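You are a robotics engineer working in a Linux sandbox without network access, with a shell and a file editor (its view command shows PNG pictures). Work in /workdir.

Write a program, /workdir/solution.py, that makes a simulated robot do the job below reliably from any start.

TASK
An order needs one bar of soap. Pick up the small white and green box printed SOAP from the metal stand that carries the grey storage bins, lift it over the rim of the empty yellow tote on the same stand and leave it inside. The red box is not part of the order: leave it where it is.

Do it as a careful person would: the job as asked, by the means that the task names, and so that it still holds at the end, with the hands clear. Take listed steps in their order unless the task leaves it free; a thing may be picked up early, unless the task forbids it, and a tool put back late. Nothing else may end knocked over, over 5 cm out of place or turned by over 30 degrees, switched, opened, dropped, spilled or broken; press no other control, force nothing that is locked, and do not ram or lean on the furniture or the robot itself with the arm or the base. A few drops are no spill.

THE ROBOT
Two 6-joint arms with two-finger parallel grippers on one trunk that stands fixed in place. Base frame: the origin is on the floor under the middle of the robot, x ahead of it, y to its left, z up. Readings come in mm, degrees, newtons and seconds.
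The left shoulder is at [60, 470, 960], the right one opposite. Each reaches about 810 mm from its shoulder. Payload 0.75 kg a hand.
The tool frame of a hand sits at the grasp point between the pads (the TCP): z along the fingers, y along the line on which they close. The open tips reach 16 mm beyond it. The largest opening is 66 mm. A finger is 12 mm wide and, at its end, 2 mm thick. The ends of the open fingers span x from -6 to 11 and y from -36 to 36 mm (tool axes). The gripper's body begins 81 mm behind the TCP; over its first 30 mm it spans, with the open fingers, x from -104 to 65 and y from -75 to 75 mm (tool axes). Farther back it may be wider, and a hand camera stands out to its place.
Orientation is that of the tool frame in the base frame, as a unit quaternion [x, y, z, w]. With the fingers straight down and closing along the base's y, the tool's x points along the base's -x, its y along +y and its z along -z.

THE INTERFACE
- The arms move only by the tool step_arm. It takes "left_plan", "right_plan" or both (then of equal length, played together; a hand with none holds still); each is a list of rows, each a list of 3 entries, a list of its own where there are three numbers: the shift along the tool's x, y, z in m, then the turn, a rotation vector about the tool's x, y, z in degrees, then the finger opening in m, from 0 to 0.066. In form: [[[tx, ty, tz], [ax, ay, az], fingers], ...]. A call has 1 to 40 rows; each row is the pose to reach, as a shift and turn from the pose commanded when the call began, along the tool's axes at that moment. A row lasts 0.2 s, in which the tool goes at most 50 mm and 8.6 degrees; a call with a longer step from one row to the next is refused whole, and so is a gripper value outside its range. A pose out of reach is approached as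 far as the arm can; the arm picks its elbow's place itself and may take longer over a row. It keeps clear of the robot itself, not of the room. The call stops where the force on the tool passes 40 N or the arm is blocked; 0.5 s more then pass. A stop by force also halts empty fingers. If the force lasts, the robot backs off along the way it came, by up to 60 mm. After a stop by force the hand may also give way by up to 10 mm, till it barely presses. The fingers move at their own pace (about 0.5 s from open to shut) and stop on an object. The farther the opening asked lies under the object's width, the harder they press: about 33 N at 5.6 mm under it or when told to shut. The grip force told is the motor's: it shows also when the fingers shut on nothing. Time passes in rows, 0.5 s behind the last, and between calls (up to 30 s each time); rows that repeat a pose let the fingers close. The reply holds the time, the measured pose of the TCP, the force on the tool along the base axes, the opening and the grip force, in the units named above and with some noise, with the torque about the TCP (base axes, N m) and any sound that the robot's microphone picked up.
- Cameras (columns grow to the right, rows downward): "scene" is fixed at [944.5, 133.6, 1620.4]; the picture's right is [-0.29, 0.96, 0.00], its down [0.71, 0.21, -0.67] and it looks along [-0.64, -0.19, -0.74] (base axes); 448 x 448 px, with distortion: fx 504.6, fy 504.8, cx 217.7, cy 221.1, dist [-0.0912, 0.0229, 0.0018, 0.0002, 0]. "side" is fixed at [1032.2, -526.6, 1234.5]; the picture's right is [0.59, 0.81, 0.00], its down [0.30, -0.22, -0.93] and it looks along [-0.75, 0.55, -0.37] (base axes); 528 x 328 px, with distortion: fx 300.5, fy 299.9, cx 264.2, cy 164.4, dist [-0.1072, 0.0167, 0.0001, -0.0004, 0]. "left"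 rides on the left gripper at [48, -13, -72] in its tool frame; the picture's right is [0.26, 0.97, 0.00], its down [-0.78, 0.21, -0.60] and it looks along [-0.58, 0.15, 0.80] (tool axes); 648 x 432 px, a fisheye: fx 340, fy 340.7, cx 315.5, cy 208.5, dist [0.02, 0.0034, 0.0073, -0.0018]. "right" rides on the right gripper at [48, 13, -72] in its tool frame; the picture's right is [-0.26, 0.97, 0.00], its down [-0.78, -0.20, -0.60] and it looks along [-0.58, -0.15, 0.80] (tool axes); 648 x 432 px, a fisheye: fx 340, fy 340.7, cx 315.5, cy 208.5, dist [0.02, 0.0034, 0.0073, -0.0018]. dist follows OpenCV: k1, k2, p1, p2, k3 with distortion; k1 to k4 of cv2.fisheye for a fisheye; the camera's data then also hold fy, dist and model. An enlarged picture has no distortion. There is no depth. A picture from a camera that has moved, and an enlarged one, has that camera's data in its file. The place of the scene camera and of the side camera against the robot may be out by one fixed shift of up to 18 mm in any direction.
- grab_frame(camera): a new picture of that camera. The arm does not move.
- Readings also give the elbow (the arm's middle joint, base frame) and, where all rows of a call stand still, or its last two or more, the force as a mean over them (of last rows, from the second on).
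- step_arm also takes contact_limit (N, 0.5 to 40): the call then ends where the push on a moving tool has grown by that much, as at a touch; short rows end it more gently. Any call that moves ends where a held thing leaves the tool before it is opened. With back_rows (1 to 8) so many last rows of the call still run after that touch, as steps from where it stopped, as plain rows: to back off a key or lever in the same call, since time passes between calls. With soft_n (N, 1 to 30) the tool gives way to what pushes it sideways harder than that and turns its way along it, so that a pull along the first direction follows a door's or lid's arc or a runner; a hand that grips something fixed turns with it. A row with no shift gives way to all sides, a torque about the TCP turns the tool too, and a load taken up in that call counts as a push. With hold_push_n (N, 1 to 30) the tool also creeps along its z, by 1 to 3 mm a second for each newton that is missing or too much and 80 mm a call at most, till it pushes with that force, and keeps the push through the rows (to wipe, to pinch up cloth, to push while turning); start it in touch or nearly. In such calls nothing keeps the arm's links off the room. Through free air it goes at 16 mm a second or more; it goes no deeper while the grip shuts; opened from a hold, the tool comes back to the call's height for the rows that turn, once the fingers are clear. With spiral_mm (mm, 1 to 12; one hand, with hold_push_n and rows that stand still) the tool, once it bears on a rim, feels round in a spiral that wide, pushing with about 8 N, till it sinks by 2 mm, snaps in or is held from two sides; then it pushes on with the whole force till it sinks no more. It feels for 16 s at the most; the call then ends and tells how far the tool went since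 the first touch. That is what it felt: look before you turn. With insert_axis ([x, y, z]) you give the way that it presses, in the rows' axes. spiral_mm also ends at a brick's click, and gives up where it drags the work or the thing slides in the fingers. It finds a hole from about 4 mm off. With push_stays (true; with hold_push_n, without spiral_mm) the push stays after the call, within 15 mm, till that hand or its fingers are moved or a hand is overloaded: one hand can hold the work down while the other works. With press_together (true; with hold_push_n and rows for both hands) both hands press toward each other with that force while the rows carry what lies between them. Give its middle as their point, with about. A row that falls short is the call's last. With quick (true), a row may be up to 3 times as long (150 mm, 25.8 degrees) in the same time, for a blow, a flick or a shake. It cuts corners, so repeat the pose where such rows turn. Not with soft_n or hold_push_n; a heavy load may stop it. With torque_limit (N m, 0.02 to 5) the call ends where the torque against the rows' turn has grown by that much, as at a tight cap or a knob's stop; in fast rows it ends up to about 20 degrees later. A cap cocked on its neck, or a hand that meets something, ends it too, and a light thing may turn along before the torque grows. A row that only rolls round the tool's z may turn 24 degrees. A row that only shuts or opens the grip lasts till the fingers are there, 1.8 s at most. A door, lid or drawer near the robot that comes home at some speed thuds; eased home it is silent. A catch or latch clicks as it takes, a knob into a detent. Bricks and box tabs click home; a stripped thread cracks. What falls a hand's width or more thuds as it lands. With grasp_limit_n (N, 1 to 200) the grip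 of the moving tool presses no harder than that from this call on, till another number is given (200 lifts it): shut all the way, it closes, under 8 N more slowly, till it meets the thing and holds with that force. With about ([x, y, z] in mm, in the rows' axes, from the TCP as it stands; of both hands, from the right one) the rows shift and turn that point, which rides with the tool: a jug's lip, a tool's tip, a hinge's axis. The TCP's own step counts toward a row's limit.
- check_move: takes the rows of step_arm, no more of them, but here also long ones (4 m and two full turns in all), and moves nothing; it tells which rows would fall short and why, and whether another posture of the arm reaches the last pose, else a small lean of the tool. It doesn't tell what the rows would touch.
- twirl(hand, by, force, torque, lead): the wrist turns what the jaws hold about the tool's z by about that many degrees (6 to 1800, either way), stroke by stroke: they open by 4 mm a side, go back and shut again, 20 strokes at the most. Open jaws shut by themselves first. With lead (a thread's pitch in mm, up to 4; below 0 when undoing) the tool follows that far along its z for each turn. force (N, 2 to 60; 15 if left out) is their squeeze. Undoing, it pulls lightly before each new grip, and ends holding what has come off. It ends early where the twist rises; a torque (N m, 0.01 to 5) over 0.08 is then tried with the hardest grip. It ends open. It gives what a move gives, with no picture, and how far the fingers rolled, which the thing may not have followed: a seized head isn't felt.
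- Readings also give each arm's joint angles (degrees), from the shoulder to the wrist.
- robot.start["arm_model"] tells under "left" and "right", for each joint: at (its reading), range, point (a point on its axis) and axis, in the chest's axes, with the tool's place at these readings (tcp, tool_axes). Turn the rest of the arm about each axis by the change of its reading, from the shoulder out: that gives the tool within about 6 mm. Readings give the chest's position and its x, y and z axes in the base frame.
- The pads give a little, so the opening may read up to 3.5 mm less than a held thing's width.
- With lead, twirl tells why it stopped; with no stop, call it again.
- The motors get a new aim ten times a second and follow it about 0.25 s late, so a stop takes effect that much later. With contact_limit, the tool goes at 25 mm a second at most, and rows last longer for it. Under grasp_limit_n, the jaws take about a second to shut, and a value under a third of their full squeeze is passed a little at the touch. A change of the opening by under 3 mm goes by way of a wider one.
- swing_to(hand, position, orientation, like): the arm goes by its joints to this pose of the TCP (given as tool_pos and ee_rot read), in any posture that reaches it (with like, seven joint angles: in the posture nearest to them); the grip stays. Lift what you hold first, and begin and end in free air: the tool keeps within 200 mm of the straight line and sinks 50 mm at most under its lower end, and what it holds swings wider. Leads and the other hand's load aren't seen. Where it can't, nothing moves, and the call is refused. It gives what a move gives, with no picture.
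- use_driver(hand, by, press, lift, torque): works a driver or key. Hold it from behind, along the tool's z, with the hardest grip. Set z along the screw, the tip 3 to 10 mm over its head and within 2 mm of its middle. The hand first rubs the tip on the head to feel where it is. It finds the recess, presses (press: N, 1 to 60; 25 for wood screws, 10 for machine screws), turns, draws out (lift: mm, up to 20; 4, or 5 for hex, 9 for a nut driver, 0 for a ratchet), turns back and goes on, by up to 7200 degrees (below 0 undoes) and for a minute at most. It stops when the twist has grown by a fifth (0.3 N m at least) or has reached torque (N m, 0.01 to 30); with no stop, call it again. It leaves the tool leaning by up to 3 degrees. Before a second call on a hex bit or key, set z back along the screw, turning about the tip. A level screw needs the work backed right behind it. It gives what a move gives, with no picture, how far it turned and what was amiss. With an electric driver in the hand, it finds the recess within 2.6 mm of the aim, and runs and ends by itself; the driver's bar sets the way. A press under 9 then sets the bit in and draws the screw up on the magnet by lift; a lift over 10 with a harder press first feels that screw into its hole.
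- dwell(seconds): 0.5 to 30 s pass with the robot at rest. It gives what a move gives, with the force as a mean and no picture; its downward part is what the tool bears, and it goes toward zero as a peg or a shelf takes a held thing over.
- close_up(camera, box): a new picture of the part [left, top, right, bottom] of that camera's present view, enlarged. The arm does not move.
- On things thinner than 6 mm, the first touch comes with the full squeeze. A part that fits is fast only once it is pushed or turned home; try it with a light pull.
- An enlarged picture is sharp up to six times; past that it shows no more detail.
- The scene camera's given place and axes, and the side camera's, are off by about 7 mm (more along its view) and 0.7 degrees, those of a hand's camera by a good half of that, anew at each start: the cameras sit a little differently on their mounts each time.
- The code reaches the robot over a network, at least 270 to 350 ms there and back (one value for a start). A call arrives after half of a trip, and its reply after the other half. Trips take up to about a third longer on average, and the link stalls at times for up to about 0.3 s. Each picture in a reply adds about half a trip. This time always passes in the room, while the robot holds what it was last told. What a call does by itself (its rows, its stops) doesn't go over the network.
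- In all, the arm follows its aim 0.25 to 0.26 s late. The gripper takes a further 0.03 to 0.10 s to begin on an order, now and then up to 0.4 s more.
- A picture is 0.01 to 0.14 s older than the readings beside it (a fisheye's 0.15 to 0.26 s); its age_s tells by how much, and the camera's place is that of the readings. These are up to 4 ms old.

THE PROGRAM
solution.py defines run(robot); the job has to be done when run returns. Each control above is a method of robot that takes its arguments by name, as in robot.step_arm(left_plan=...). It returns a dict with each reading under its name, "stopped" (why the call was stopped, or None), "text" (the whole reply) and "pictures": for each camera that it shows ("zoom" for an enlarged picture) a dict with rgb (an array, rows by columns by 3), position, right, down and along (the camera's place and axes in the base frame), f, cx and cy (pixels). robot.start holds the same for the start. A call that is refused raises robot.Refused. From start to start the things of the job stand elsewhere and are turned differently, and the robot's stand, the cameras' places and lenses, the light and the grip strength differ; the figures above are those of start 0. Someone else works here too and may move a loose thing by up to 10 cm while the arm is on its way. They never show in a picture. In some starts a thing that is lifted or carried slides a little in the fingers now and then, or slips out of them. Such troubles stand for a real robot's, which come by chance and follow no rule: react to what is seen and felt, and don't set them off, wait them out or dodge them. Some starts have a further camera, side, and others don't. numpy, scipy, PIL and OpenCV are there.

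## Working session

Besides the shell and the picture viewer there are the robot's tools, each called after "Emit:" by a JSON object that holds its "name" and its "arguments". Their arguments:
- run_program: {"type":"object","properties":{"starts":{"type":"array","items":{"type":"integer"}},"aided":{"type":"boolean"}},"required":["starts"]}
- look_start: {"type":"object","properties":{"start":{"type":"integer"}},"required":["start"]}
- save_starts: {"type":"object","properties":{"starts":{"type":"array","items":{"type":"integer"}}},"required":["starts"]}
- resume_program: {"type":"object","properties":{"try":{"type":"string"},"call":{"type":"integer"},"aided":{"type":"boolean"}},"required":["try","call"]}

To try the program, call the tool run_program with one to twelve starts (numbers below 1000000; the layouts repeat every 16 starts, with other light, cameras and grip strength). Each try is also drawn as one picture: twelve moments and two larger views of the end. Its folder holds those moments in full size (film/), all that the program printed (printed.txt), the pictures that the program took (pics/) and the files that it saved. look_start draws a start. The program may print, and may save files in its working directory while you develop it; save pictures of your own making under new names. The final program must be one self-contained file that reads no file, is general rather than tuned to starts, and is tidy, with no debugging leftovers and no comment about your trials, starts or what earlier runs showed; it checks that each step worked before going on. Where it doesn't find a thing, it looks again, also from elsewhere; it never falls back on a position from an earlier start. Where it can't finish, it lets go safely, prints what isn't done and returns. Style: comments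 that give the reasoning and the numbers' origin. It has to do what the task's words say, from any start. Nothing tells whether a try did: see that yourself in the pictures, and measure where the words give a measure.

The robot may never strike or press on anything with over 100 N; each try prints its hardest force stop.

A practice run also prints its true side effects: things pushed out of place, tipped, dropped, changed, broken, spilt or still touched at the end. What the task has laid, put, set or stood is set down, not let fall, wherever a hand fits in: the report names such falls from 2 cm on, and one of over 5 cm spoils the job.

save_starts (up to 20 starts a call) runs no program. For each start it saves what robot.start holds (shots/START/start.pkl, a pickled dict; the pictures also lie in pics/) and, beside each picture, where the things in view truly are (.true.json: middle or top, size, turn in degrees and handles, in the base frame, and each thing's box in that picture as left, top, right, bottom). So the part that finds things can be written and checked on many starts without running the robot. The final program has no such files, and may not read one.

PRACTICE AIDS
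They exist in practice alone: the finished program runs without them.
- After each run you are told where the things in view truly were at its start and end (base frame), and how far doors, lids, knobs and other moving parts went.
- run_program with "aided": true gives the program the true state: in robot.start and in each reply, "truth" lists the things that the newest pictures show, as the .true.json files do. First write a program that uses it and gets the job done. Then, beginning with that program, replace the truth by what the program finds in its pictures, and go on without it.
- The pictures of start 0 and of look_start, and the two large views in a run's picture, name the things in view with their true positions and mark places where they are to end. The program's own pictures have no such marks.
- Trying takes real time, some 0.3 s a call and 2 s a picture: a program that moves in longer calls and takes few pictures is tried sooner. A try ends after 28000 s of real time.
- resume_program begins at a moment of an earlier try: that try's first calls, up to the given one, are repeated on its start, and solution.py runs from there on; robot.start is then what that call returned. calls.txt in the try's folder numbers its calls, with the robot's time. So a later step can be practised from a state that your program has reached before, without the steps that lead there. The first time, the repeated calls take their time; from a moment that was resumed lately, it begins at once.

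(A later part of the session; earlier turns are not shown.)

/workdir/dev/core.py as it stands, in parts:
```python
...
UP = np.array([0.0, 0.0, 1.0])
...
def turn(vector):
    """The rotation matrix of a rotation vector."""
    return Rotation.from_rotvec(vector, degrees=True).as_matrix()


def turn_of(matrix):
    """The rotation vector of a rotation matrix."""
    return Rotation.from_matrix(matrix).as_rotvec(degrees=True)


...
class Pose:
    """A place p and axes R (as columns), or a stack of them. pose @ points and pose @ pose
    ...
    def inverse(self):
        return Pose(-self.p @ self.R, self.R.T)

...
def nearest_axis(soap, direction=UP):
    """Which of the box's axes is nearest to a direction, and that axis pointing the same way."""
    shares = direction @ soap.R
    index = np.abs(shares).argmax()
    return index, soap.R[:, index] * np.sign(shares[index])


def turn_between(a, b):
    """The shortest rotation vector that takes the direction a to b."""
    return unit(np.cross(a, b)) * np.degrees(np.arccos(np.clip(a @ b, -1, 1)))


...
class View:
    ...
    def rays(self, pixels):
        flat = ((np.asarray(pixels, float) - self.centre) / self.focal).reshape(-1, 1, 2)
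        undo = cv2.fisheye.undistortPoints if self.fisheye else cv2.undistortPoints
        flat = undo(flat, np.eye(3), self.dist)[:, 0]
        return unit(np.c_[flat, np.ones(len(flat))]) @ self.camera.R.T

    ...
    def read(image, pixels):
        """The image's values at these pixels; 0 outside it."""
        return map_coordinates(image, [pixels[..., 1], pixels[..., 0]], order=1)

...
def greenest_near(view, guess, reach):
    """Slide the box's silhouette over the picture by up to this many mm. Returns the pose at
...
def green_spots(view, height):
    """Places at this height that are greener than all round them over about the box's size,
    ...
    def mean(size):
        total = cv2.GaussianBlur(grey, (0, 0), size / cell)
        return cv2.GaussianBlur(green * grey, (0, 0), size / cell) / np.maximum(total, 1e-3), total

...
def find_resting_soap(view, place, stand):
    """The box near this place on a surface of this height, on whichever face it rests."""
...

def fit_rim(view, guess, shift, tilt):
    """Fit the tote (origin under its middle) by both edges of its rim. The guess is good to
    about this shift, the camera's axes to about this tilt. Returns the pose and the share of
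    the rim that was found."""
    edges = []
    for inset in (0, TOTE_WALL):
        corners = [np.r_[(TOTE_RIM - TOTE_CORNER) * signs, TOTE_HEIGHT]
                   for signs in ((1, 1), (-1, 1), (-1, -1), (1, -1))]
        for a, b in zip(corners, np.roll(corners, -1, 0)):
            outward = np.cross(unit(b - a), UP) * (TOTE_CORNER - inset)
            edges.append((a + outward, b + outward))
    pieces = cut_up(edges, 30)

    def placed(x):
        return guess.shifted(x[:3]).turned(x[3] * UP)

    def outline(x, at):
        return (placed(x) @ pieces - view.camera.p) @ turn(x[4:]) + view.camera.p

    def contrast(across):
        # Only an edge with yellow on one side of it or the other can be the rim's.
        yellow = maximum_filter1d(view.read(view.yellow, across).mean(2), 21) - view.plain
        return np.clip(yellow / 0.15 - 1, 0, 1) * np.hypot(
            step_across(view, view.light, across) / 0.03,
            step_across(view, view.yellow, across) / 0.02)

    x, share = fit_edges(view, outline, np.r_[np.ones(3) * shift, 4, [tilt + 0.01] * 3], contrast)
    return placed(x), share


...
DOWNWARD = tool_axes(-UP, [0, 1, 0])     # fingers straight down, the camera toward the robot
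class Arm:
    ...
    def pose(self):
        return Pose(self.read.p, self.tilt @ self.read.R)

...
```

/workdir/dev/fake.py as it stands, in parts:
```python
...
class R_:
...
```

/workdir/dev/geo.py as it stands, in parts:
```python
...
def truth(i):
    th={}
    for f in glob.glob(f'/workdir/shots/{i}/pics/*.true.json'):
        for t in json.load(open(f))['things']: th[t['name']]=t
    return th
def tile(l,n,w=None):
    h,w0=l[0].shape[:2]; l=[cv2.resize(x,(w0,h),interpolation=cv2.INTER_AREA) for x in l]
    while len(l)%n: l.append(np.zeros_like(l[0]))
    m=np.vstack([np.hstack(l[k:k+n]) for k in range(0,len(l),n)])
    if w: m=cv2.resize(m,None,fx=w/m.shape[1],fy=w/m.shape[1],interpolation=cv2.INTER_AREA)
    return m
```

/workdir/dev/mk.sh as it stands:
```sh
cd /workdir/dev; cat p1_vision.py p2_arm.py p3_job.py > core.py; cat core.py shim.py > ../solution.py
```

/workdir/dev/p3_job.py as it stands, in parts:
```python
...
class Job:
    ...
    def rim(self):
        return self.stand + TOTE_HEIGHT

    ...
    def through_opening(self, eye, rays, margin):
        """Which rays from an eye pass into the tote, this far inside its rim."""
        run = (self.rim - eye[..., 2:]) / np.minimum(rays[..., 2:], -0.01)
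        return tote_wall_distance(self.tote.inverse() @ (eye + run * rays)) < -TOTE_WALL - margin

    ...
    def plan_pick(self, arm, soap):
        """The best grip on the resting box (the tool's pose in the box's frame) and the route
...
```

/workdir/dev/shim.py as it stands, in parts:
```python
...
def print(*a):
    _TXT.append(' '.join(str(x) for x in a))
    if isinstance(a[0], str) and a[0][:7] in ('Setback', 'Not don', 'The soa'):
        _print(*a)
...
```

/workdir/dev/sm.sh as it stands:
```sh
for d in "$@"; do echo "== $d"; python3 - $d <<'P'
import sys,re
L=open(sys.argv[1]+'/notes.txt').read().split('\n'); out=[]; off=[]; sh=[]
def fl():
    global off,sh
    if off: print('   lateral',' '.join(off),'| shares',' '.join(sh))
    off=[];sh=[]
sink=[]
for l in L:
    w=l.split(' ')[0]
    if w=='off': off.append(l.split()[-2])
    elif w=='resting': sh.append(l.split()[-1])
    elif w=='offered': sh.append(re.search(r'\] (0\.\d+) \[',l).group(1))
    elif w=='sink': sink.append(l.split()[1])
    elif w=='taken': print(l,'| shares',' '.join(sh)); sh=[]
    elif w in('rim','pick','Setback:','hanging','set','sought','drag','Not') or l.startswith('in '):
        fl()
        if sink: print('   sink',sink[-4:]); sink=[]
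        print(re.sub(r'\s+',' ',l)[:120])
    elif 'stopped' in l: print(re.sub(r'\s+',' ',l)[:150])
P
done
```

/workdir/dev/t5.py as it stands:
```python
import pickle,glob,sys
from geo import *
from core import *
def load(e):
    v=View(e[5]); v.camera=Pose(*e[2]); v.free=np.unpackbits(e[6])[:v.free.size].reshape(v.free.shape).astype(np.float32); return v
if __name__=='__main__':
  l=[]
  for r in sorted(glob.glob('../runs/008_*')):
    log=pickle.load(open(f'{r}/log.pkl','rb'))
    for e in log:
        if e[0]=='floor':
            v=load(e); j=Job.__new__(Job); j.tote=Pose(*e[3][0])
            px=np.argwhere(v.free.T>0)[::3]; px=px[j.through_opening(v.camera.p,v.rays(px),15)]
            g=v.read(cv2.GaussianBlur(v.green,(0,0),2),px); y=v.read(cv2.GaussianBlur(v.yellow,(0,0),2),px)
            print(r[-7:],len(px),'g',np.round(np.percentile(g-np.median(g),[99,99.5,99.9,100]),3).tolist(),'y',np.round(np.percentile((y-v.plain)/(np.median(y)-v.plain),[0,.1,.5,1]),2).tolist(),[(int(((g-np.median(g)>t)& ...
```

```bash
cd /workdir/dev; sh sm.sh ../runs/010_start* | cut -c1-150; echo; head -12 ../runs/010_start120/notes.txt | cut -c1-170
```

```text
== ../runs/010_start120
rim left [557.01 39.34 688.36] 0.79
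Setback: no grip on the soap is within reach
rim left [554.19 45.88 701.03] 0.81
pick [172.41 -1.33 -30.4 ] 17.51 0.4 1
   lateral 1.61 -1.81 0.28 -0.3 -0.66 | shares 0.69 0.69 0.67 0.68 0.63 0.7
in [ 12.44 0.47 -14.7 ]
in [ 0.74 -0.43 1.4 ]
taken [-1.52 -0.85  1.75] | shares 0.72 0.76 0.73
set down [558.33 128.28 792.63] [ -7.87 -7.49 -92.63] 25.33 0.9 2 [559.19 145.56 893.69]
hanging [-0.06 -0.58 -0.17] [0.6 1.1] 0.73
   sink ['7.64', '3.24', '1.44', '0.94']
in tote 2320
== ../runs/010_start121
rim left [463.01 5.8 684.8 ] 0.83
pick [ 0. 160. -0.] 23.63 0.89 1
   lateral -2.94 -1.66 1.91 0.44 0.42 | shares 0.74 0.74 0.76 0.72 0.74 0.71
in [ 12.63 0.03 -14.77]
in [ 0.13 -0.17 0.73]
taken [ 0.   -2.03  1.26] | shares 0.76 0.74 0.75
set down [463.31 94.82 771.69] [ -0.13 -0.13 -90.2 ] 27.85 0.28 1 [463.31 95.09 866.99]
hanging [2.62 0.06 0.98] [2.8 1.3] 0.68
   sink ['20.76', '17.36', '16.56', '14.86']
in tote 2369
== ../runs/010_start122
rim left [519.35 24.63 690.38] 0.79
sought [-0.11 2.68 -0.19] 0.54 0.57
pick [-177.27 -0. 31.26] 33.71 0.66 1
   lateral -1.71 -0.59 0.71 0.76 0.59 | shares 0.7 0.68 0.71 0.72 0.69 0.7
in [ 13.11 -0.39 -14.57]
in [0.61 0.51 0.53]
taken [ 0.99 -0.65  1.71] | shares 0.72 0.65 0.75
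set down [518.17 113.02 778.01] [ -0.14 -0.14 -89.24] 27.95 0.78 2 [518.17 113.31 872.58]
hanging [-0.29 0.63 -0.2 ] [0.7 1.7] 0.69
   sink ['17.54', '11.04', '9.64', '9.34']
in tote 2601
== ../runs/010_start123
rim left [559.38 101.02 692. ] 0.79
pick [ 0. 160. 0.] 20.64 0.39 1
   lateral 2.8 -0.9 0.08 0.13 -0.66 | shares 0.75 0.73 0.75 0.75 0.74 0.75
in [ 11.18 0.46 -14.47]
in [0.48 0.86 1.13]
taken [ 0.69 -0.24  1.01] | shares 0.76 0.75 0.71
set down [560.11 189.68 778.54] [ 0.59 0.59 -90.47] 27.63 0.68 1 [560.1 188.41 875.36]
hanging [ 0.91 -3.69 0.31] [3.8 1.4] 0.68
   sink ['11.82', '7.82', '7.22', '6.22']
in tote 2326
== ../runs/010_start124
rim left [499.91 54.2 688.51] 0.75
pick [ 0. 160. 0.] 21.39 0.5 1
   lateral 5.96 0.32 0.44 -2.99 -0.72 0.75 | shares 0.71 0.71 0.71 0.71 0.7 0.7 0.7
in [ 16.06 0.49 -11.66]
in [-0.74 -1.11 -0.46]
taken [ 2.1  -0.14  0.07] | shares 0.62 0.7 0.68
set down [500.75 141.57 774.05] [ -0. -0. -90.55] 27.68 0.26 1 [500.75 141.58 870.51]
hanging [-2.35 3.85 0.41] [4.5 3.1] 0.68
   sink ['20.13', '13.83', '12.13', '11.73']
in tote 2647
== ../runs/010_start125
rim left [522.29 29.94 693.7 ] 0.83
sought [ -0.05 -90.37 0.29] 0.36 0.4
pick [ 0. 160. -0.] 36.74 0.71 1
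   lateral -2.11 0.41 0.8 -0.47 0.49 | shares 0.75 0.72 0.73 0.73 0.74 0.74
in [ 11.72 0.57 -13.76]
in [-0.38 -0.93 0.04]
 #28 r t=37 rows=13 [549.5, -323.8, 881.7] F [3 0 6] o 0.0 J [19 26 91 -8 46 24] stopped in row 10 (right hand): the held thing left the tool; the com
Setback: the soap slipped out of the right hand
rim left [519.36 25.74 699.8 ] 0.84
in tote 693
in tote 599
sought [ -0.37 -120.01 0.16] 0.34 0.36
pick [ 0. 160. -0.] 41.86 0.74 1
   lateral -0.58 -1.09 1.46 -0.35 1.17 | shares 0.75 0.73 0.74 0.73 0.75 0.74
in [ 11.67 0.06 -13.73]
in [-0.63 -0.34 -0.13]
taken [-0.13 -1.78 -1.25] | shares 0.73 0.78 0.76
set down [516.02 105.8 789. ] [ -7.63 -7.96 -87.37] 26.43 0.47 1 [515.26 124.04 892.7 ]
hanging [ 0.7 -0.98 0.35] [1.2 3.2] 0.72
   sink ['8.78', '3.38', '2.98', '1.68']
in tote 2222
== ../runs/010_start126
rim left [505.53 76.95 697.45] 0.77
pick [ 0. 160. -0.] 26.63 0.54 1
   lateral -1.19 -0.32 -0.2 -0.15 0.44 | shares 0.71 0.69 0.67 0.68 0.68 0.69
in [ 12.78 -0.6 -14.37]
in [-1.02 -0.7 -0.47]
 #28 r t=31 rows=13 [546.2, -262.8, 868.7] F [3 1 6] o 0.0 J [ 26 28 89 -10 43 34] stopped in row 10 (right hand): the held thing left the tool; the c
Setback: the soap slipped out of the right hand
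rim left [505.5 76.58 697.15] 0.8
in tote 0
in tote 0
pick [ 0. 160. -0.] 33.49 0.5 1
   lateral 1.16 -1.43 -0.39 -0.58 0.59 | shares 0.67 0.68 0.68 0.68 0.69 0.68
in [ 12.18 -0.36 -13.85]
in [-0.22 0.44 0.35]
taken [ 0.5  -0.83  0.85] | shares 0.66 0.69 0.65
set down [501.63 165.39 784.1 ] [ 0.12 0.13 -87.5 ] 27.84 0.06 1 [501.64 165.12 879.44]
hanging [-0.05 3.07 2.37] [3.9 4. ] 0.72
   sink ['17.17', '11.47', '11.17', '10.57']
in tote 2593
== ../runs/010_start127
rim left [466.75 14.47 704.56] 0.79
pick [ -0. -165. -0.] 29.89 0.13 1
   lateral 0.22 0.42 -0.72 0.25 0.1 | shares 0.81 0.81 0.82 0.8 0.81 0.81
in [ 3.14 0.43 -13.19]
in [ 0.84 -0.57 0.21]
taken [-0.07 -0.52  0.79] | shares 0.67 0.79 0.74
set down [467.05 103.22 790.72] [ -0.2 -0.19 -90.19] 27.73 0.24 1 [467.05 103.63 886.84]
hanging [ 3.21 -2.19 -0.21] [3.9 0.9] 0.72
   sink ['1.88', '-4.02', '-5.32', '-5.52']
in tote 2334
== ../runs/010_start129
rim left [554.03 49.78 700.81] 0.75
pick [177.27 0. -31.26] 18.3 0.29 1
   lateral 0.82 -0.2 -0.22 0.18 0.28 | shares 0.74 0.7 0.69 0.72 0.7 0.72
in [ 12.89 -0.64 -14.47]
in [-0.41 -0.94 -0.57]
taken [-0.13 -1.02 -0.08] | shares 0.72 0.74 0.71
set down [554.32 116.22 790.11] [ -7.81 -7.77 -90.01] 26.45 0.92 1 [554.4 134.31 893.64]
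hanging [-0.48 1.99 -0.84] [2.2 3.1] 0.64
   sink ['4.63', '-1.47', '-2.27', '-2.17']
in tote 2627
== ../runs/010_start130
rim left [553.1 108.18 695.34] 0.79
sought [ 0.37 0.26 -0.14] 0.34 0.34
pick [ 0. 160. 0.] 23.6 0.34 1
   lateral 2.72 0.09 -0.25 1.8 -0.65 | shares 0.75 0.75 0.76 0.73 0.73 0.72
in [ 13.63 -1.39 -12.89]
in [ 0.23 0.71 -0.49]
taken [ 0.6  -0.45 -0.08] | shares 0.69 0.8 0.8
set down [549.67 198.79 779.91] [ 0.23 0.24 -87.83] 27.47 0.44 1 [549.68 198.28 877.87]
hanging [ 3.32 6.22 -8.4 ] [11. 6.] 0.67
   sink ['14.27', '10.57', '10.17', '9.97']
in tote 2682
== ../runs/010_start131
rim left [561.9 72.78 698.91] 0.81
pick [177.27 0. -31.26] 30.75 0.29 1
   lateral -0.22 -0.21 0.76 1.36 0.13 | shares 0.68 0.73 0.71 0.72 0.69 0.74
in [ 12.37 -0.69 -15.26]
in [-0.53 1.61 0.84]
taken [-3.04 -1.84  2.95] | shares 0.61 0.69 0.74
set down [557.86 153.55 789.76] [ -3.69 -3.88 -87.07] 27.61 0.79 2 [557.44 161.74 886.35]
hanging [ 0.69 -0.38 -0.77] [1.1 2. ] 0.68
   sink ['3.96', '-1.04', '-1.84', '-3.14']
in tote 2307
== ../runs/010_start136
rim left [554.57 47.65 699.49] 0.76
pick [ 1.23 159.86 6.98] 13.65 0.44 1
   lateral -0.44 -2.51 -0.1 0.76 | shares 0.76 0.74 0.74 0.73 0.75
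in [ 10.12 0.97 -14.78]
in [ 0.82 -1.03 -0.58]
taken [ 0.71 -3.26  0.39] | shares 0.76 0.7 0.7
set down [559.09 127.05 789.95] [ -8.48 -8.01 -92.98] 26.52 0.91 2 [560.16 145.95 892.86]
hanging [1.17 0.41 0.69] [1.4 2.6] 0.67
   sink ['5.89', '0.09', '-0.11', '-0.41']
in tote 2330

watch scene [561.83  58.41 705.4 ] 0.76
  #2 l t=2 rows=5 [347.6, 59.0, 1070.8] F [ 2 -3  8] o 66.1 J [ 65  18  69 -27  80  67]  
rim left [557.01  39.34 688.36] 0.79
  #6 l t=7 rows=10 [327.7, 367.0, 994.9] F [13 -6  1] o 66.1 J [ 21 -12 116   0  77  20]  
  #7 l t=8 rows=1 [319.4, 371.1, 1005.5] F [10 -4 -1] o 66.1 J [ 21 -14 116   0  79  21]  
  #8 r t=10 rows=6 [449.5, -203.0, 984.7] F [-14  -8  -3] o 66.1 J [34 24 71  0 86 34]  
spot [ 590.   -250.    713.36] 0.01 [ 607.76 -241.18  726.06] [-0.59 -1.06  3.17] 0.61 1.54
resting [ 608.59 -243.21  724.9 ] [-4.86 -1.52  2.95] 0.58
followed 0.07 0.01 0.76
Setback: no grip on the soap is within reach
  #12 l t=14 rows=1 [318.6, 371.3, 1005.8] F [ 8 -3 -1] o 66.1 J [ 21 -14 116   0  79  21]  
  #13 r t=15 rows=1 [451.5, -202.4, 984.6] F [-8 -4 -1] o 66.1 J [34 24 71  0 85 34]  
```

View /workdir/runs/010_start120/film.png

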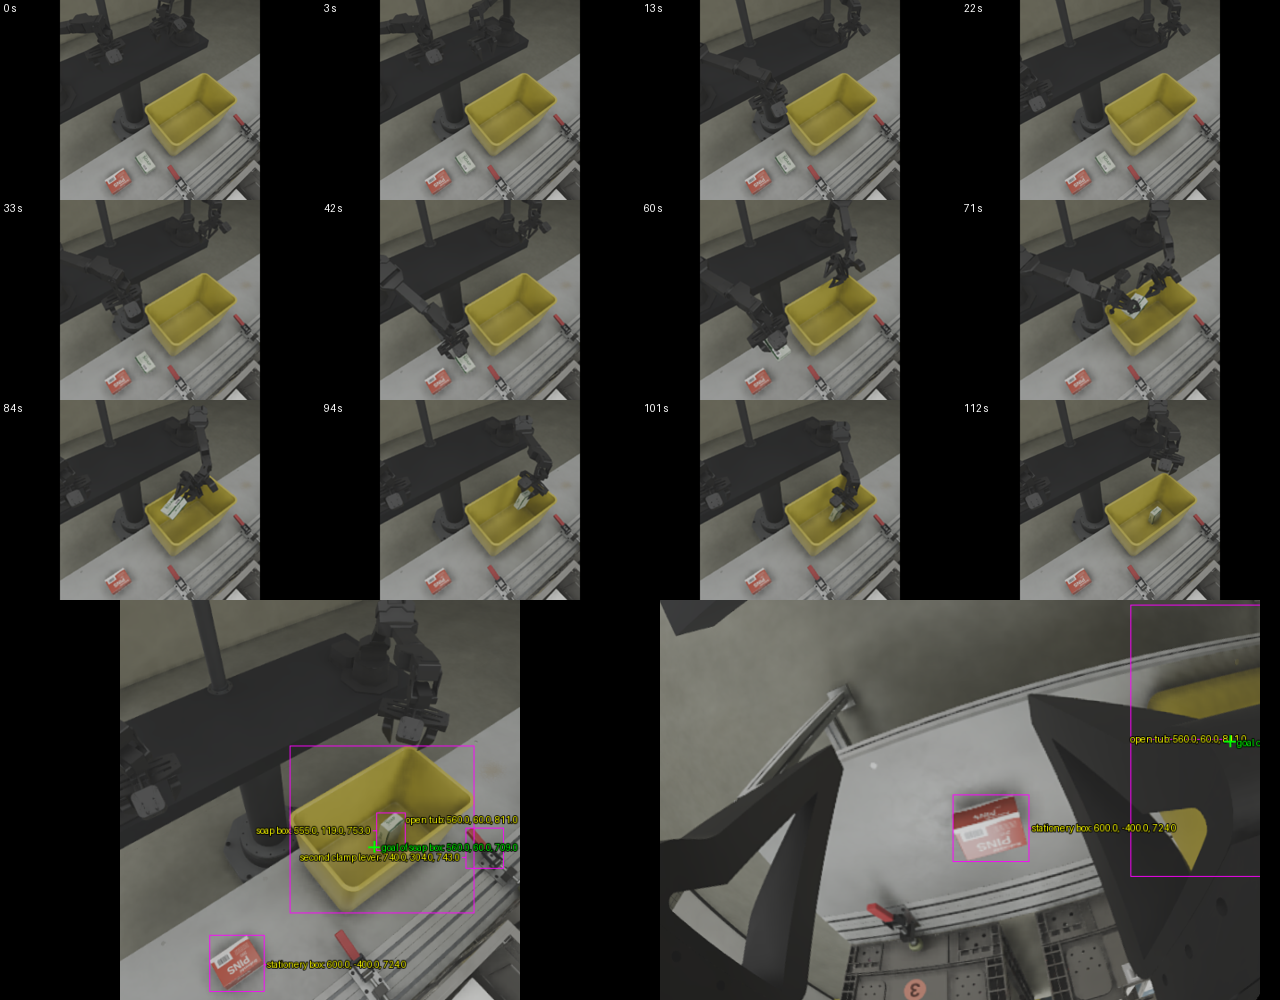

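```bash
cd /workdir/dev; export OMP_NUM_THREADS=1; cat > t10.py <<'P'
import pickle,glob,sys
from t5 import *
l=[]
for r in sys.argv[1:]:
    log=pickle.load(open(f'{r}/log.pkl','rb'))
    for e in log:
        if e[0]=='floor':
            view=load(e); j=Job.__new__(Job); j.tote=Pose(*e[3][0])
            pixels = np.argwhere(view.free.T)
            columns, rows = pixels[j.through_opening(view.camera.p, view.rays(pixels), 12)].T
            green, yellow, light = (image[rows, columns] for image in (view.green, view.yellow - view.plain, view.light))
            patch = np.zeros(view.free.shape, np.uint8); m=patch.copy(); m[rows,columns]=1
            patch[rows, columns] = ((green > np.median(green) + 0.05) & (yellow < np.median(yellow) * 0.6) & (light > np.median(light) - 0.2))
            im=view.rgb[:,:,::-1].copy()
            for mask,col in ((m,(255,0,0)),(patch,(0,0,255))):
                cv2.drawContours(im,cv2.findContours(mask,cv2.RETR_LIST,cv2.CHAIN_APPROX_NONE)[0],-1,col,1)
            l.append(im)
cv2.imwrite('v.png',tile(l,3,1700))
P
python3 t10.py ../runs/010_start125 ../runs/010_start126
```

```text
(no output)
```

View /workdir/dev/v.png

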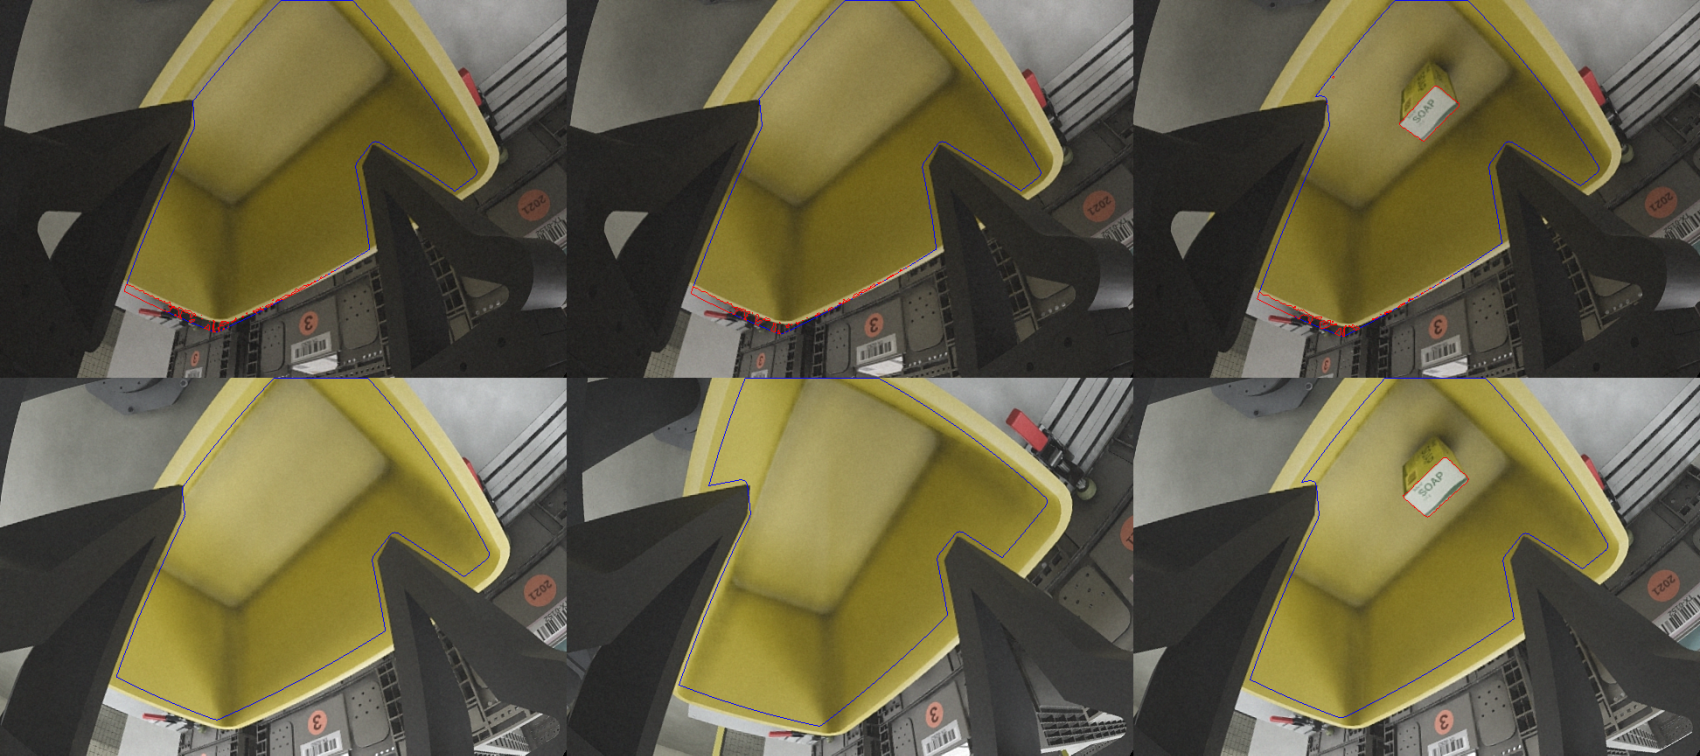

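```bash
cd /workdir/dev; export OMP_NUM_THREADS=1; cat > t11.py <<'P'
import pickle
from fake import *
log=pickle.load(open('../runs/010_start120/log.pkl','rb'))
rims=[e for e in log if e[0]=='fit_rim']; tote=[Pose(*e[4][0]) for e in rims if e[5].get('model')=='fisheye'][0]
print('tote',tote.p,turn_of(tote.R))
e=[e for e in log if e[0]=='fit_soap'][1]; seen=Pose(*e[4][0])
j=Job(R_(8)); j.tote=tote; L,R=j.arms
R.read=Pose([449.5,-203,984.7],DOWNWARD)
inh=R.pose.inverse()@seen; R.tilt=turn(turn_between(nearest_axis(seen)[1],UP)); soap=R.pose@inh
print('soap',seen.p,soap.p,turn_of(soap.R))
try: print(j.plan_pick(R,soap))
except Trouble as t: print(t)
P
python3 t11.py
cat > t12.py <<'P'
import pickle,glob,sys,re
from t5 import *
E=[]
for r in sorted(glob.glob('../runs/009_*'))+sorted(glob.glob('../runs/010_*')):
    i=int(r.split('start')[1]); log=pickle.load(open(f'{r}/log.pkl','rb')); TT=truth(i%16); T=np.array(TT['open tub']['centre'])-[0,0,109]; S=np.array(TT['soap box']['centre'])
    rims=[e for e in log if e[0]=='fit_rim']; sc=Pose(*rims[0][4][0])
    h=[Pose(*e[4][0]) for e in rims if e[5].get('model')=='fisheye'][0]
    soaps=[e for e in log if e[0]=='fit_soap']
    s0,s1,s2=[Pose(*e[4][0]) for e in soaps[:3]]
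    cam=soaps[1][2][0]; c=cam+turn(turn_between(nearest_axis(s1)[1],UP))@(s1.p-cam)
    v=load(rims[0]); sp=green_spots(v,sc.p[2]+25); sp=[p for p,_ in sp if np.linalg.norm((p-S)[:2])<80]
    rel=(sc.p-sp[0]-(T-S))[:2] if sp else np.zeros(2)*np.nan
    print(i,'scene',sc.p-T,turn_of(sc.R)[2].round(1),'left',h.p-T,turn_of(h.R)[2].round(1),'soap far',s1.p-S,'levelled',c-S,'hover',s2.p-S,'rel scene',rel)
    E.append(np.r_[sc.p-T,h.p-T,s1.p-S,c-S,s2.p-S,rel])
E=np.array(E); print(np.nanmean(E,0)); print(np.nanstd(E,0))
P
python3 t12.py
```

```text
tote [557.   39.3 688.4] [ 0.   0.  -2.3]
soap [ 608.6 -243.2  724.9] [ 601. -221.  718.] [-0.  -0.   2.9]
no grip on the soap is within reach
108 scene [ 1.5 -9.1 32.4] 0.0 left [ -9.8 -16.9  -3.7] -1.7 soap far [12.5 -7.9  3.8] levelled [-4.6  0.1 -5.9] hover [-1.6 12.9 -0.1] rel scene [21.5 10.9]
111 scene [-11.6  -2.2   9.2] 0.5 left [ -5.6   5.5 -10.5] -1.1 soap far [-6.2 10.1 -3.1] levelled [-8.4  1.4 -4.1] hover [-3.5  2.3  2. ] rel scene [18.4 12.8]
112 scene [-14.   -3.4  -0.2] 0.1 left [ 4.8 18.9 -1.2] 3.1 soap far [ -8.9 -12.2  -9. ] levelled [ 3.9 -1.  -1.6] hover [ 5.7 -5.2 -4. ] rel scene [16.  11.6]
113 scene [ -3.3 -20.9  10.9] -0.1 left [ -2.6 -17.1 -12. ] -0.4 soap far [-8.1 -2.2 -8.2] levelled [ 0.1 -7.2 -3.2] hover [ 2.1 -8.2 -3.9] rel scene [21.7 14.1]
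114 scene [ 6.6 -1.6  1.3] -0.5 left [-3.   3.9 -9.9] 1.1 soap far [-10.2   6.7  -4.2] levelled [-2.3 -4.3  0.4] hover [ 0.3 -5.2 -3.5] rel scene [21.6  8.4]
115 scene [ -3.7 -19.3   5.8] 0.7 left [  3.8   1.8 -10.6] 2.6 soap far [7.4 7.  3.1] levelled [-2.5  4.2 -3. ] hover [-0.3  6.  -1.3] rel scene [16.3 15.7]
116 scene [ 2.4 -9.5 10.3] -0.1 left [-2.5  6.7 -9.3] 0.5 soap far [ -9.1   3.2 -10.8] levelled [-10.4   8.4 -11.5] hover [ 0.8 -9.3 -7.5] rel scene [17.4 10.5]
117 scene [-21.2 -14.1  20.1] -0.4 left [ -1.3   1.  -12.6] -0.3 soap far [ 7.  -5.7  1.7] levelled [-2.9 -0.6 -5.7] hover [ 0.1  4.1 -2.2] rel scene [ 3.8 -4.1]
118 scene [-1.7  7.7  6.4] -0.2 left [ -5.4  -3.8 -11.5] 2.3 soap far [ 0.2  2.8 -4.2] levelled [-7.8 10.6 -6.7] hover [-0.2  4.4 -4.7] rel scene [23.3 12.7]
119 scene [-34.6 -18.4  28.1] 0.6 left [-6.7 -6.3 -9.4] 0.4 soap far [-2.9  3.9 -5.2] levelled [-9.   0.8 -7.1] hover [ 0.  -6.  -4.9] rel scene [10.4 11.6]
120 scene [ 1.8 -1.6  3.4] 0.0 left [ -3.  -20.7 -13.6] -2.3 soap far [8.6 6.8 5.9] levelled [-1.1 35.4 -3.5] hover [5.9 7.6 7.8] rel scene [16.8 13.4]
121 scene [1.2 9.3 9.1] 0.1 left [  3.   -4.2 -17.2] -0.2 soap far [-5.7  6.9 -1.5] levelled [-1.5  2.8 -0.5] hover [ 2.3 -2.9 -3.7] rel scene [16.2  4.3]
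122 scene [-8.5 -2.9 19.8] 1.0 left [  9.3  14.6 -11.6] 0.8 soap far [ 3.2 10.7 -2. ] levelled [-4.   8.5 -4.2] hover [-1.5  3.3 -3.9] rel scene [ 6.5 12.1]
123 scene [14.8 -0.2 22.6] 0.3 left [ -0.6  -9.  -10. ] -0.5 soap far [-1.9 -2.1 -3.2] levelled [-2.3  0.2 -3.5] hover [ 1.3 -0.3 -3.7] rel scene [19.8  9.8]
124 scene [-6.1  8.1  7.9] -0.2 left [-10.1  -5.8 -13.5] -0.6 soap far [ 7.9 -6.6  8.4] levelled [-5.2 -6.2  0.6] hover [-0.3 10.9 -0.4] rel scene [18.9  8.1]
125 scene [-11.6  -5.7  -1. ] 0.4 left [12.3 19.9 -8.3] 2.4 soap far [-6.8 20.6 -4.1] levelled [-10.1   9.6  -5.1] hover [-1.4 -8.7 -4. ] rel scene [8.4 4.3]
126 scene [ 5.3 -2.   8.7] 0.2 left [-4.5 16.9 -4.5] 2.4 soap far [ 9.6 19.5 -1.1] levelled [-16.3  13.1 -14.9] hover [-8.7  6.6 -6.3] rel scene [20.3 13. ]
127 scene [ 6.3 -1.3 14.7] 0.7 left [6.8 4.5 2.6] -0.2 soap far [-7.6  9.5 -2.8] levelled [-8.   2.  -2.9] hover [-3.9  1.8  0.8] rel scene [11.3 18.7]
129 scene [-22.5  -0.7  13.7] -0.2 left [ -6.  -10.2  -1.2] -0.3 soap far [-11.4  -4.6  -6.2] levelled [-0.5 -3.9  0.7] hover [ 2.7 -7.5 -3.5] rel scene [17.5  9.3]
130 scene [-0.4  0.1 21.5] 0.3 left [-6.9 -1.8 -6.7] 2.2 soap far [-11.1   6.8  -3.5] levelled [-0.4 -5.6  3.6] hover [ 1.9 -5.4 -2.3] rel scene [14.6  5.1]
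131 scene [-7.3 -1.  10.8] 0.4 left [ 1.9 12.8 -3.1] 2.9 soap far [6.2 4.7 0.3] levelled [-4.8  8.6 -6.1] hover [-2.2  7.9 -1.7] rel scene [ 7.7 19. ]
136 scene [21.3  0.5 17.8] -0.7 left [ -5.4 -12.4  -2.5] -3.3 soap far [9.  7.1 1.4] levelled [-4.4 19.7 -5.8] hover [-0.  11.7 -1.2] rel scene [26.3 10.5]
[-3.9 -4.  12.4 -1.4 -0.1 -8.2 -0.8  3.9 -2.  -4.7  4.4 -4.1 -0.   1.  -2.4 16.1 10.5]
[12.2  8.1  8.7  5.9 11.6  4.9  7.9  8.1  4.6  4.4  9.5  4.   3.1  7.   3.1  5.7  5. ]
```

```bash
cd /workdir/dev; export OMP_NUM_THREADS=1; python3 - <<'P'
s=open('p1_vision.py').read()
a='''def fit_rim(view, guess, shift, tilt):
    """Fit the tote (origin under its middle) by both edges of its rim. The guess is good to
    about this shift, the camera's axes to about this tilt. Returns the pose and the share of
    the rim that was found."""'''
assert a in s
s=s.replace(a,'''def fit_rim(view, guess, shift, yaw, tilt=0.01):
    """Fit the tote (origin under its middle) by both edges of its rim. The guess is good to
    about this shift and yaw, the camera's axes to about this tilt. Returns the pose and the
    share of the rim that was found."""''')
a='np.r_[np.ones(3) * shift, 4, [tilt + 0.01] * 3]'
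assert a in s
s=s.replace(a,'np.r_[np.ones(3) * shift, yaw, [tilt] * 3]')
open('p1_vision.py','w').write(s)
P
cat p1_vision.py p2_arm.py p3_job.py > core.py
cat > t13.py <<'P'
import pickle,glob,sys,re
from t5 import *
import collections
E=collections.defaultdict(list); SH=collections.defaultdict(list)
for r in sorted(glob.glob('../runs/009_*'))+sorted(glob.glob('../runs/010_*')):
    i=int(r.split('start')[1]); log=pickle.load(open(f'{r}/log.pkl','rb')); TT=truth(i%16); T=np.array(TT['open tub']['centre'])-[0,0,109]
    rims=[e for e in log if e[0]=='fit_rim']; sc=Pose(*rims[0][4][0])
    e=[e for e in rims if e[5].get('model')=='fisheye'][0]; v=load(e); old=Pose(*e[4][0])
    def put(k,p,sh=1): E[k].append(np.r_[p.p-T,turn_of(p.R)[2]]); SH[k].append(sh)
    put('scene',sc); put('old',old); put('old avg',Pose((old.p+sc.p)/2,sc.R))
    for k in ((20,4,2.5),(20,.7,2.5),(12,.5,3),(12,.3,3)):
        t,sh=fit_rim(v,sc,*k); put(k,t,sh); put((k,'avg'),Pose((t.p+sc.p)/2,sc.R)); put((k,'2:1'),Pose((2*t.p+sc.p)/3,sc.R))
for k,x in E.items(): print(k,'mean',np.mean(x,0),'std',np.std(x,0),'max',np.abs(x).max(0),round(min(SH[k]),2))
P
python3 t13.py
```

```text
scene mean [-3.9 -4.  12.4  0.1] std [12.2  8.1  8.7  0.4] max [34.6 20.9 32.4  1. ] 1
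old mean [-1.4 -0.1 -8.2  0.5] std [ 5.9 11.6  4.9  1.7] max [12.3 20.7 17.2  3.3] 1
old avg mean [-2.7 -2.   2.1  0.1] std [6.7 7.3 5.3 0.4] max [20.6 19.  14.3  1. ] 1
(20, 4, 2.5) mean [-1.7 -0.8 -6.2  0.3] std [ 6.  10.2  5.7  1.7] max [13.  18.8 17.8  3.2] 0.74
((20, 4, 2.5), 'avg') mean [-2.8 -2.4  3.1  0.1] std [6.8 7.  5.1 0.4] max [20.6 19.  14.4  1. ] 1
((20, 4, 2.5), '2:1') mean [-2.4 -1.8 -0.   0.1] std [5.7 7.7 4.6 0.4] max [16.  18.4  9.6  1. ] 1
(20, 0.7, 2.5) mean [-1.5 -2.3 -6.6  0.2] std [6.1 7.4 5.7 0.5] max [13.1 16.6 17.3  1. ] 0.73
((20, 0.7, 2.5), 'avg') mean [-2.7 -3.2  2.9  0.1] std [6.7 6.1 5.6 0.4] max [20.6 18.8 14.2  1. ] 1
((20, 0.7, 2.5), '2:1') mean [-2.3 -2.9 -0.3  0.1] std [5.6 6.2 5.2 0.4] max [16.  18.   9.4  1. ] 1
(12, 0.5, 3) mean [-2.3 -1.1 -1.7  0.1] std [5.5 5.1 3.1 0.4] max [10.3 11.7  7.9  0.9] 0.73
((12, 0.5, 3), 'avg') mean [-3.1 -2.6  5.3  0.1] std [6.4 5.5 4.9 0.4] max [20.3 16.3 14.4  1. ] 1
((12, 0.5, 3), '2:1') mean [-2.8 -2.1  3.   0.1] std [5.2 5.1 3.9 0.4] max [15.6 14.8  9.8  1. ] 1
(12, 0.3, 3) mean [-2.3 -1.1 -2.3  0.1] std [5.5 5.4 3.8 0.4] max [10.5 15.   9.8  1. ] 0.73
((12, 0.3, 3), 'avg') mean [-3.1 -2.6  5.   0.1] std [6.4 5.7 5.1 0.4] max [20.3 17.9 14.4  1. ] 1
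((12, 0.3, 3), '2:1') mean [-2.8 -2.1  2.6  0.1] std [5.2 5.3 4.3 0.4] max [15.5 17.   9.8  1. ] 1
```

```bash
cd /workdir/dev; export OMP_NUM_THREADS=1; cat > t14.py <<'P'
import pickle,glob,sys,re
from t5 import *
import collections
E=collections.defaultdict(list); S0=[]
for r in sorted(glob.glob('../runs/009_*'))+sorted(glob.glob('../runs/010_*')):
    i=int(r.split('start')[1]); log=pickle.load(open(f'{r}/log.pkl','rb')); TT=truth(i%16); S=np.array(TT['soap box']['centre'])
    soaps=[e for e in log if e[0]=='fit_soap']; S0.append(soaps[0][4][1])
    hov=Pose(*soaps[2][4][0]).p
    for n in (0,1):
        s1=Pose(*soaps[n][4][0]); cam=soaps[n][2][0]+[0,0,-72]
        for f in (0,.5,1):
            c=cam+turn(f*turn_between(nearest_axis(s1)[1],UP))@(s1.p-cam); E[n,f].append(c-S)
for k,x in E.items(): print(k,'mean',np.mean(x,0),'std',np.std(x,0),'max',np.abs(x).max(0))
print(np.round(sorted(S0),2).tolist())
P
python3 t14.py; python3 show.py 010_start120 "[i for i,e in enumerate(log) if e[0]=='fit_soap'][:4]"
```

```text
(0, 0) mean [-0.8  4.  -2. ] std [7.8 8.1 4.8] max [12.7 20.6 11.9]
(0, 0.5) mean [-1.9  3.9 -2.8] std [5.  7.3 3.6] max [ 9.4 17.7 12.2]
(0, 1) mean [-2.9  3.9 -3.5] std [3.4 6.9 3.8] max [ 9.9 15.6 12.7]
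(1, 0) mean [-0.8  3.9 -2. ] std [7.9 8.1 4.6] max [12.5 20.6 10.8]
(1, 0.5) mean [-2.3  4.1 -3.2] std [4.7 7.4 3.2] max [ 9.6 17.9 11.2]
(1, 1) mean [-3.9  4.3 -4.2] std [3.6 8.4 4. ] max [11.3 29.3 15.1]
[0.61, 0.68, 0.69, 0.7, 0.7, 0.71, 0.72, 0.73, 0.74, 0.74, 0.74, 0.74, 0.76, 0.77, 0.77, 0.77, 0.77, 0.77, 0.77, 0.78, 0.78, 0.8]
```

View /workdir/dev/v.png

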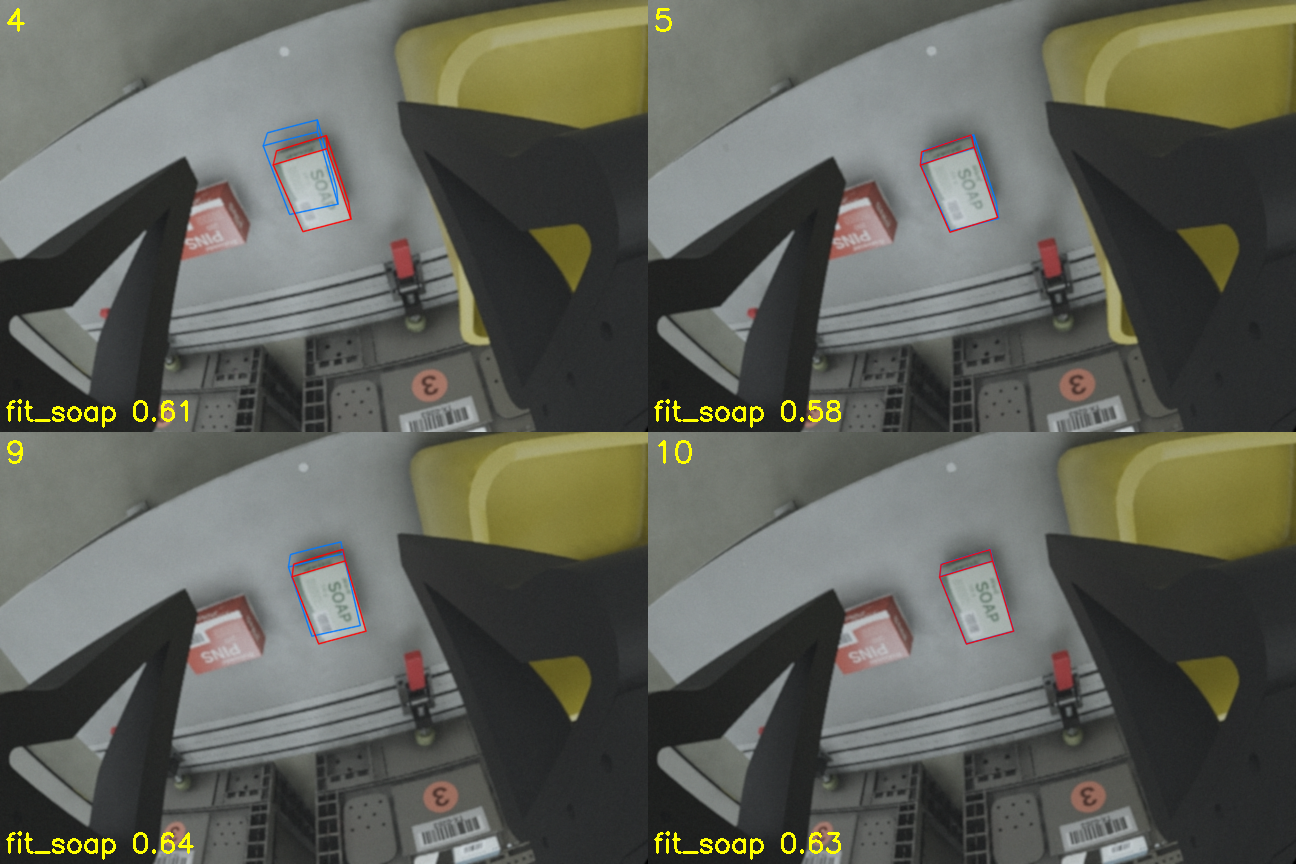

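```bash
cd /workdir/dev; export OMP_NUM_THREADS=1; cat > t15.py <<'P'
import pickle,glob,sys,re
from t5 import *
rng=np.random.default_rng(0)
for r in sorted(glob.glob('../runs/'+sys.argv[1]+'_*')):
    i=int(r.split('start')[1]); log=pickle.load(open(f'{r}/log.pkl','rb')); TT=truth(i%16); S=np.array(TT['soap box']['centre']); T=np.array(TT['open tub']['centre'])
    e=[e for e in log if e[0]=='fit_soap'][0]; v=load(e); out=[]
    sp=[(p,c) for p,c in green_spots(v,727) if p[0]<T[0]+260][:4]
    for p,c in sp+[(S+[0,-150,0],0),(S+[-90,0,0],0),(S+[140,30,0],0)]:
        s,sh=find_resting_soap(v,p,702); out.append('%s c%.0f s%.2f g%.1f'%('TRUE' if np.linalg.norm(s.p-S)<35 else '',c*1000,sh,100*greenest_near(v,s,0)[1]))
    print(i,' | '.join(out))
P
(python3 t15.py 009 > a.txt & python3 t15.py 010 > b.txt; wait); cat a.txt b.txt
```

```text
108 TRUE c21 s0.76 g2.8 |  c0 s0.73 g-0.8 |  c0 s0.39 g0.1 |  c0 s0.49 g-0.5
111 TRUE c27 s0.77 g3.7 |  c0 s0.80 g-0.9 |  c0 s0.29 g-0.5 |  c0 s0.46 g-0.3
112 TRUE c24 s0.77 g3.1 |  c7 s0.70 g-0.2 |  c7 s0.58 g0.7 |  c7 s0.65 g0.5 |  c0 s0.66 g-1.0 |  c0 s0.41 g1.3 |  c0 s0.54 g0.2
113 TRUE c22 s0.79 g2.9 |  c7 s0.70 g0.7 |  c0 s0.75 g-1.4 |  c0 s0.39 g1.8 |  c0 s0.62 g0.5
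114 TRUE c22 s0.73 g2.7 |  c8 s0.54 g0.7 |  c6 s0.56 g0.6 |  c0 s0.74 g-1.3 |  c0 s0.38 g0.4 |  c0 s0.55 g0.5
115 TRUE c19 s0.72 g2.7 |  c0 s0.69 g-0.8 |  c0 s0.36 g0.2 |  c0 s0.47 g0.2
116 TRUE c21 s0.71 g2.9 |  c0 s0.75 g-1.2 |  c0 s0.41 g1.5 |  c0 s0.65 g0.4
117 TRUE c17 s0.73 g2.4 |  c8 s0.47 g1.0 |  c6 s0.51 g0.3 |  c0 s0.55 g-0.6 |  c0 s0.32 g0.6 |  c0 s0.57 g-0.2
118 TRUE c24 s0.78 g3.1 |  c0 s0.75 g-1.4 |  c0 s0.34 g-0.0 |  c0 s0.50 g0.1
119 TRUE c26 s0.78 g3.4 |  c0 s0.82 g-0.9 |  c0 s0.40 g-0.2 |  c0 s0.50 g0.2
120 TRUE c13 s0.62 g1.5 |  c0 s0.71 g-1.2 |  c0 s0.28 g0.0 |  c0 s0.57 g0.3
121 TRUE c19 s0.78 g2.5 |  c0 s0.88 g0.3 |  c0 s0.35 g-0.1 |  c0 s0.54 g0.2
122 TRUE c21 s0.74 g2.7 |  c0 s0.77 g-0.8 |  c0 s0.35 g-0.0 |  c0 s0.49 g0.2
123 TRUE c20 s0.77 g2.8 |  c0 s0.70 g-0.8 |  c0 s0.34 g0.7 |  c0 s0.54 g0.3
124 TRUE c20 s0.70 g2.8 |  c0 s0.73 g-0.8 |  c0 s0.32 g0.0 |  c0 s0.52 g-0.4
125 TRUE c23 s0.74 g2.8 |  c0 s0.73 g-1.1 |  c0 s0.31 g-0.2 |  c0 s0.63 g0.3
126 TRUE c18 s0.68 g2.3 |  c0 s0.65 g-1.2 |  c0 s0.27 g-0.4 |  c0 s0.47 g0.1
127 TRUE c22 s0.77 g2.5 |  c0 s0.73 g-0.9 |  c0 s0.38 g0.3 |  c0 s0.48 g0.4
129 TRUE c18 s0.74 g2.4 |  c0 s0.72 g-0.7 |  c0 s0.34 g1.3 |  c0 s0.55 g0.1
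130 TRUE c22 s0.70 g3.3 |  c7 s0.64 g0.5 |  c0 s0.76 g-1.0 |  c0 s0.39 g1.5 |  c0 s0.57 g0.4
131 TRUE c18 s0.71 g2.1 |  c0 s0.69 g-1.1 |  c0 s0.34 g0.8 |  c0 s0.50 g-0.5
136 TRUE c24 s0.77 g3.0 |  c0 s0.69 g-1.0 |  c0 s0.41 g0.2 |  c0 s0.53 g-0.3
```

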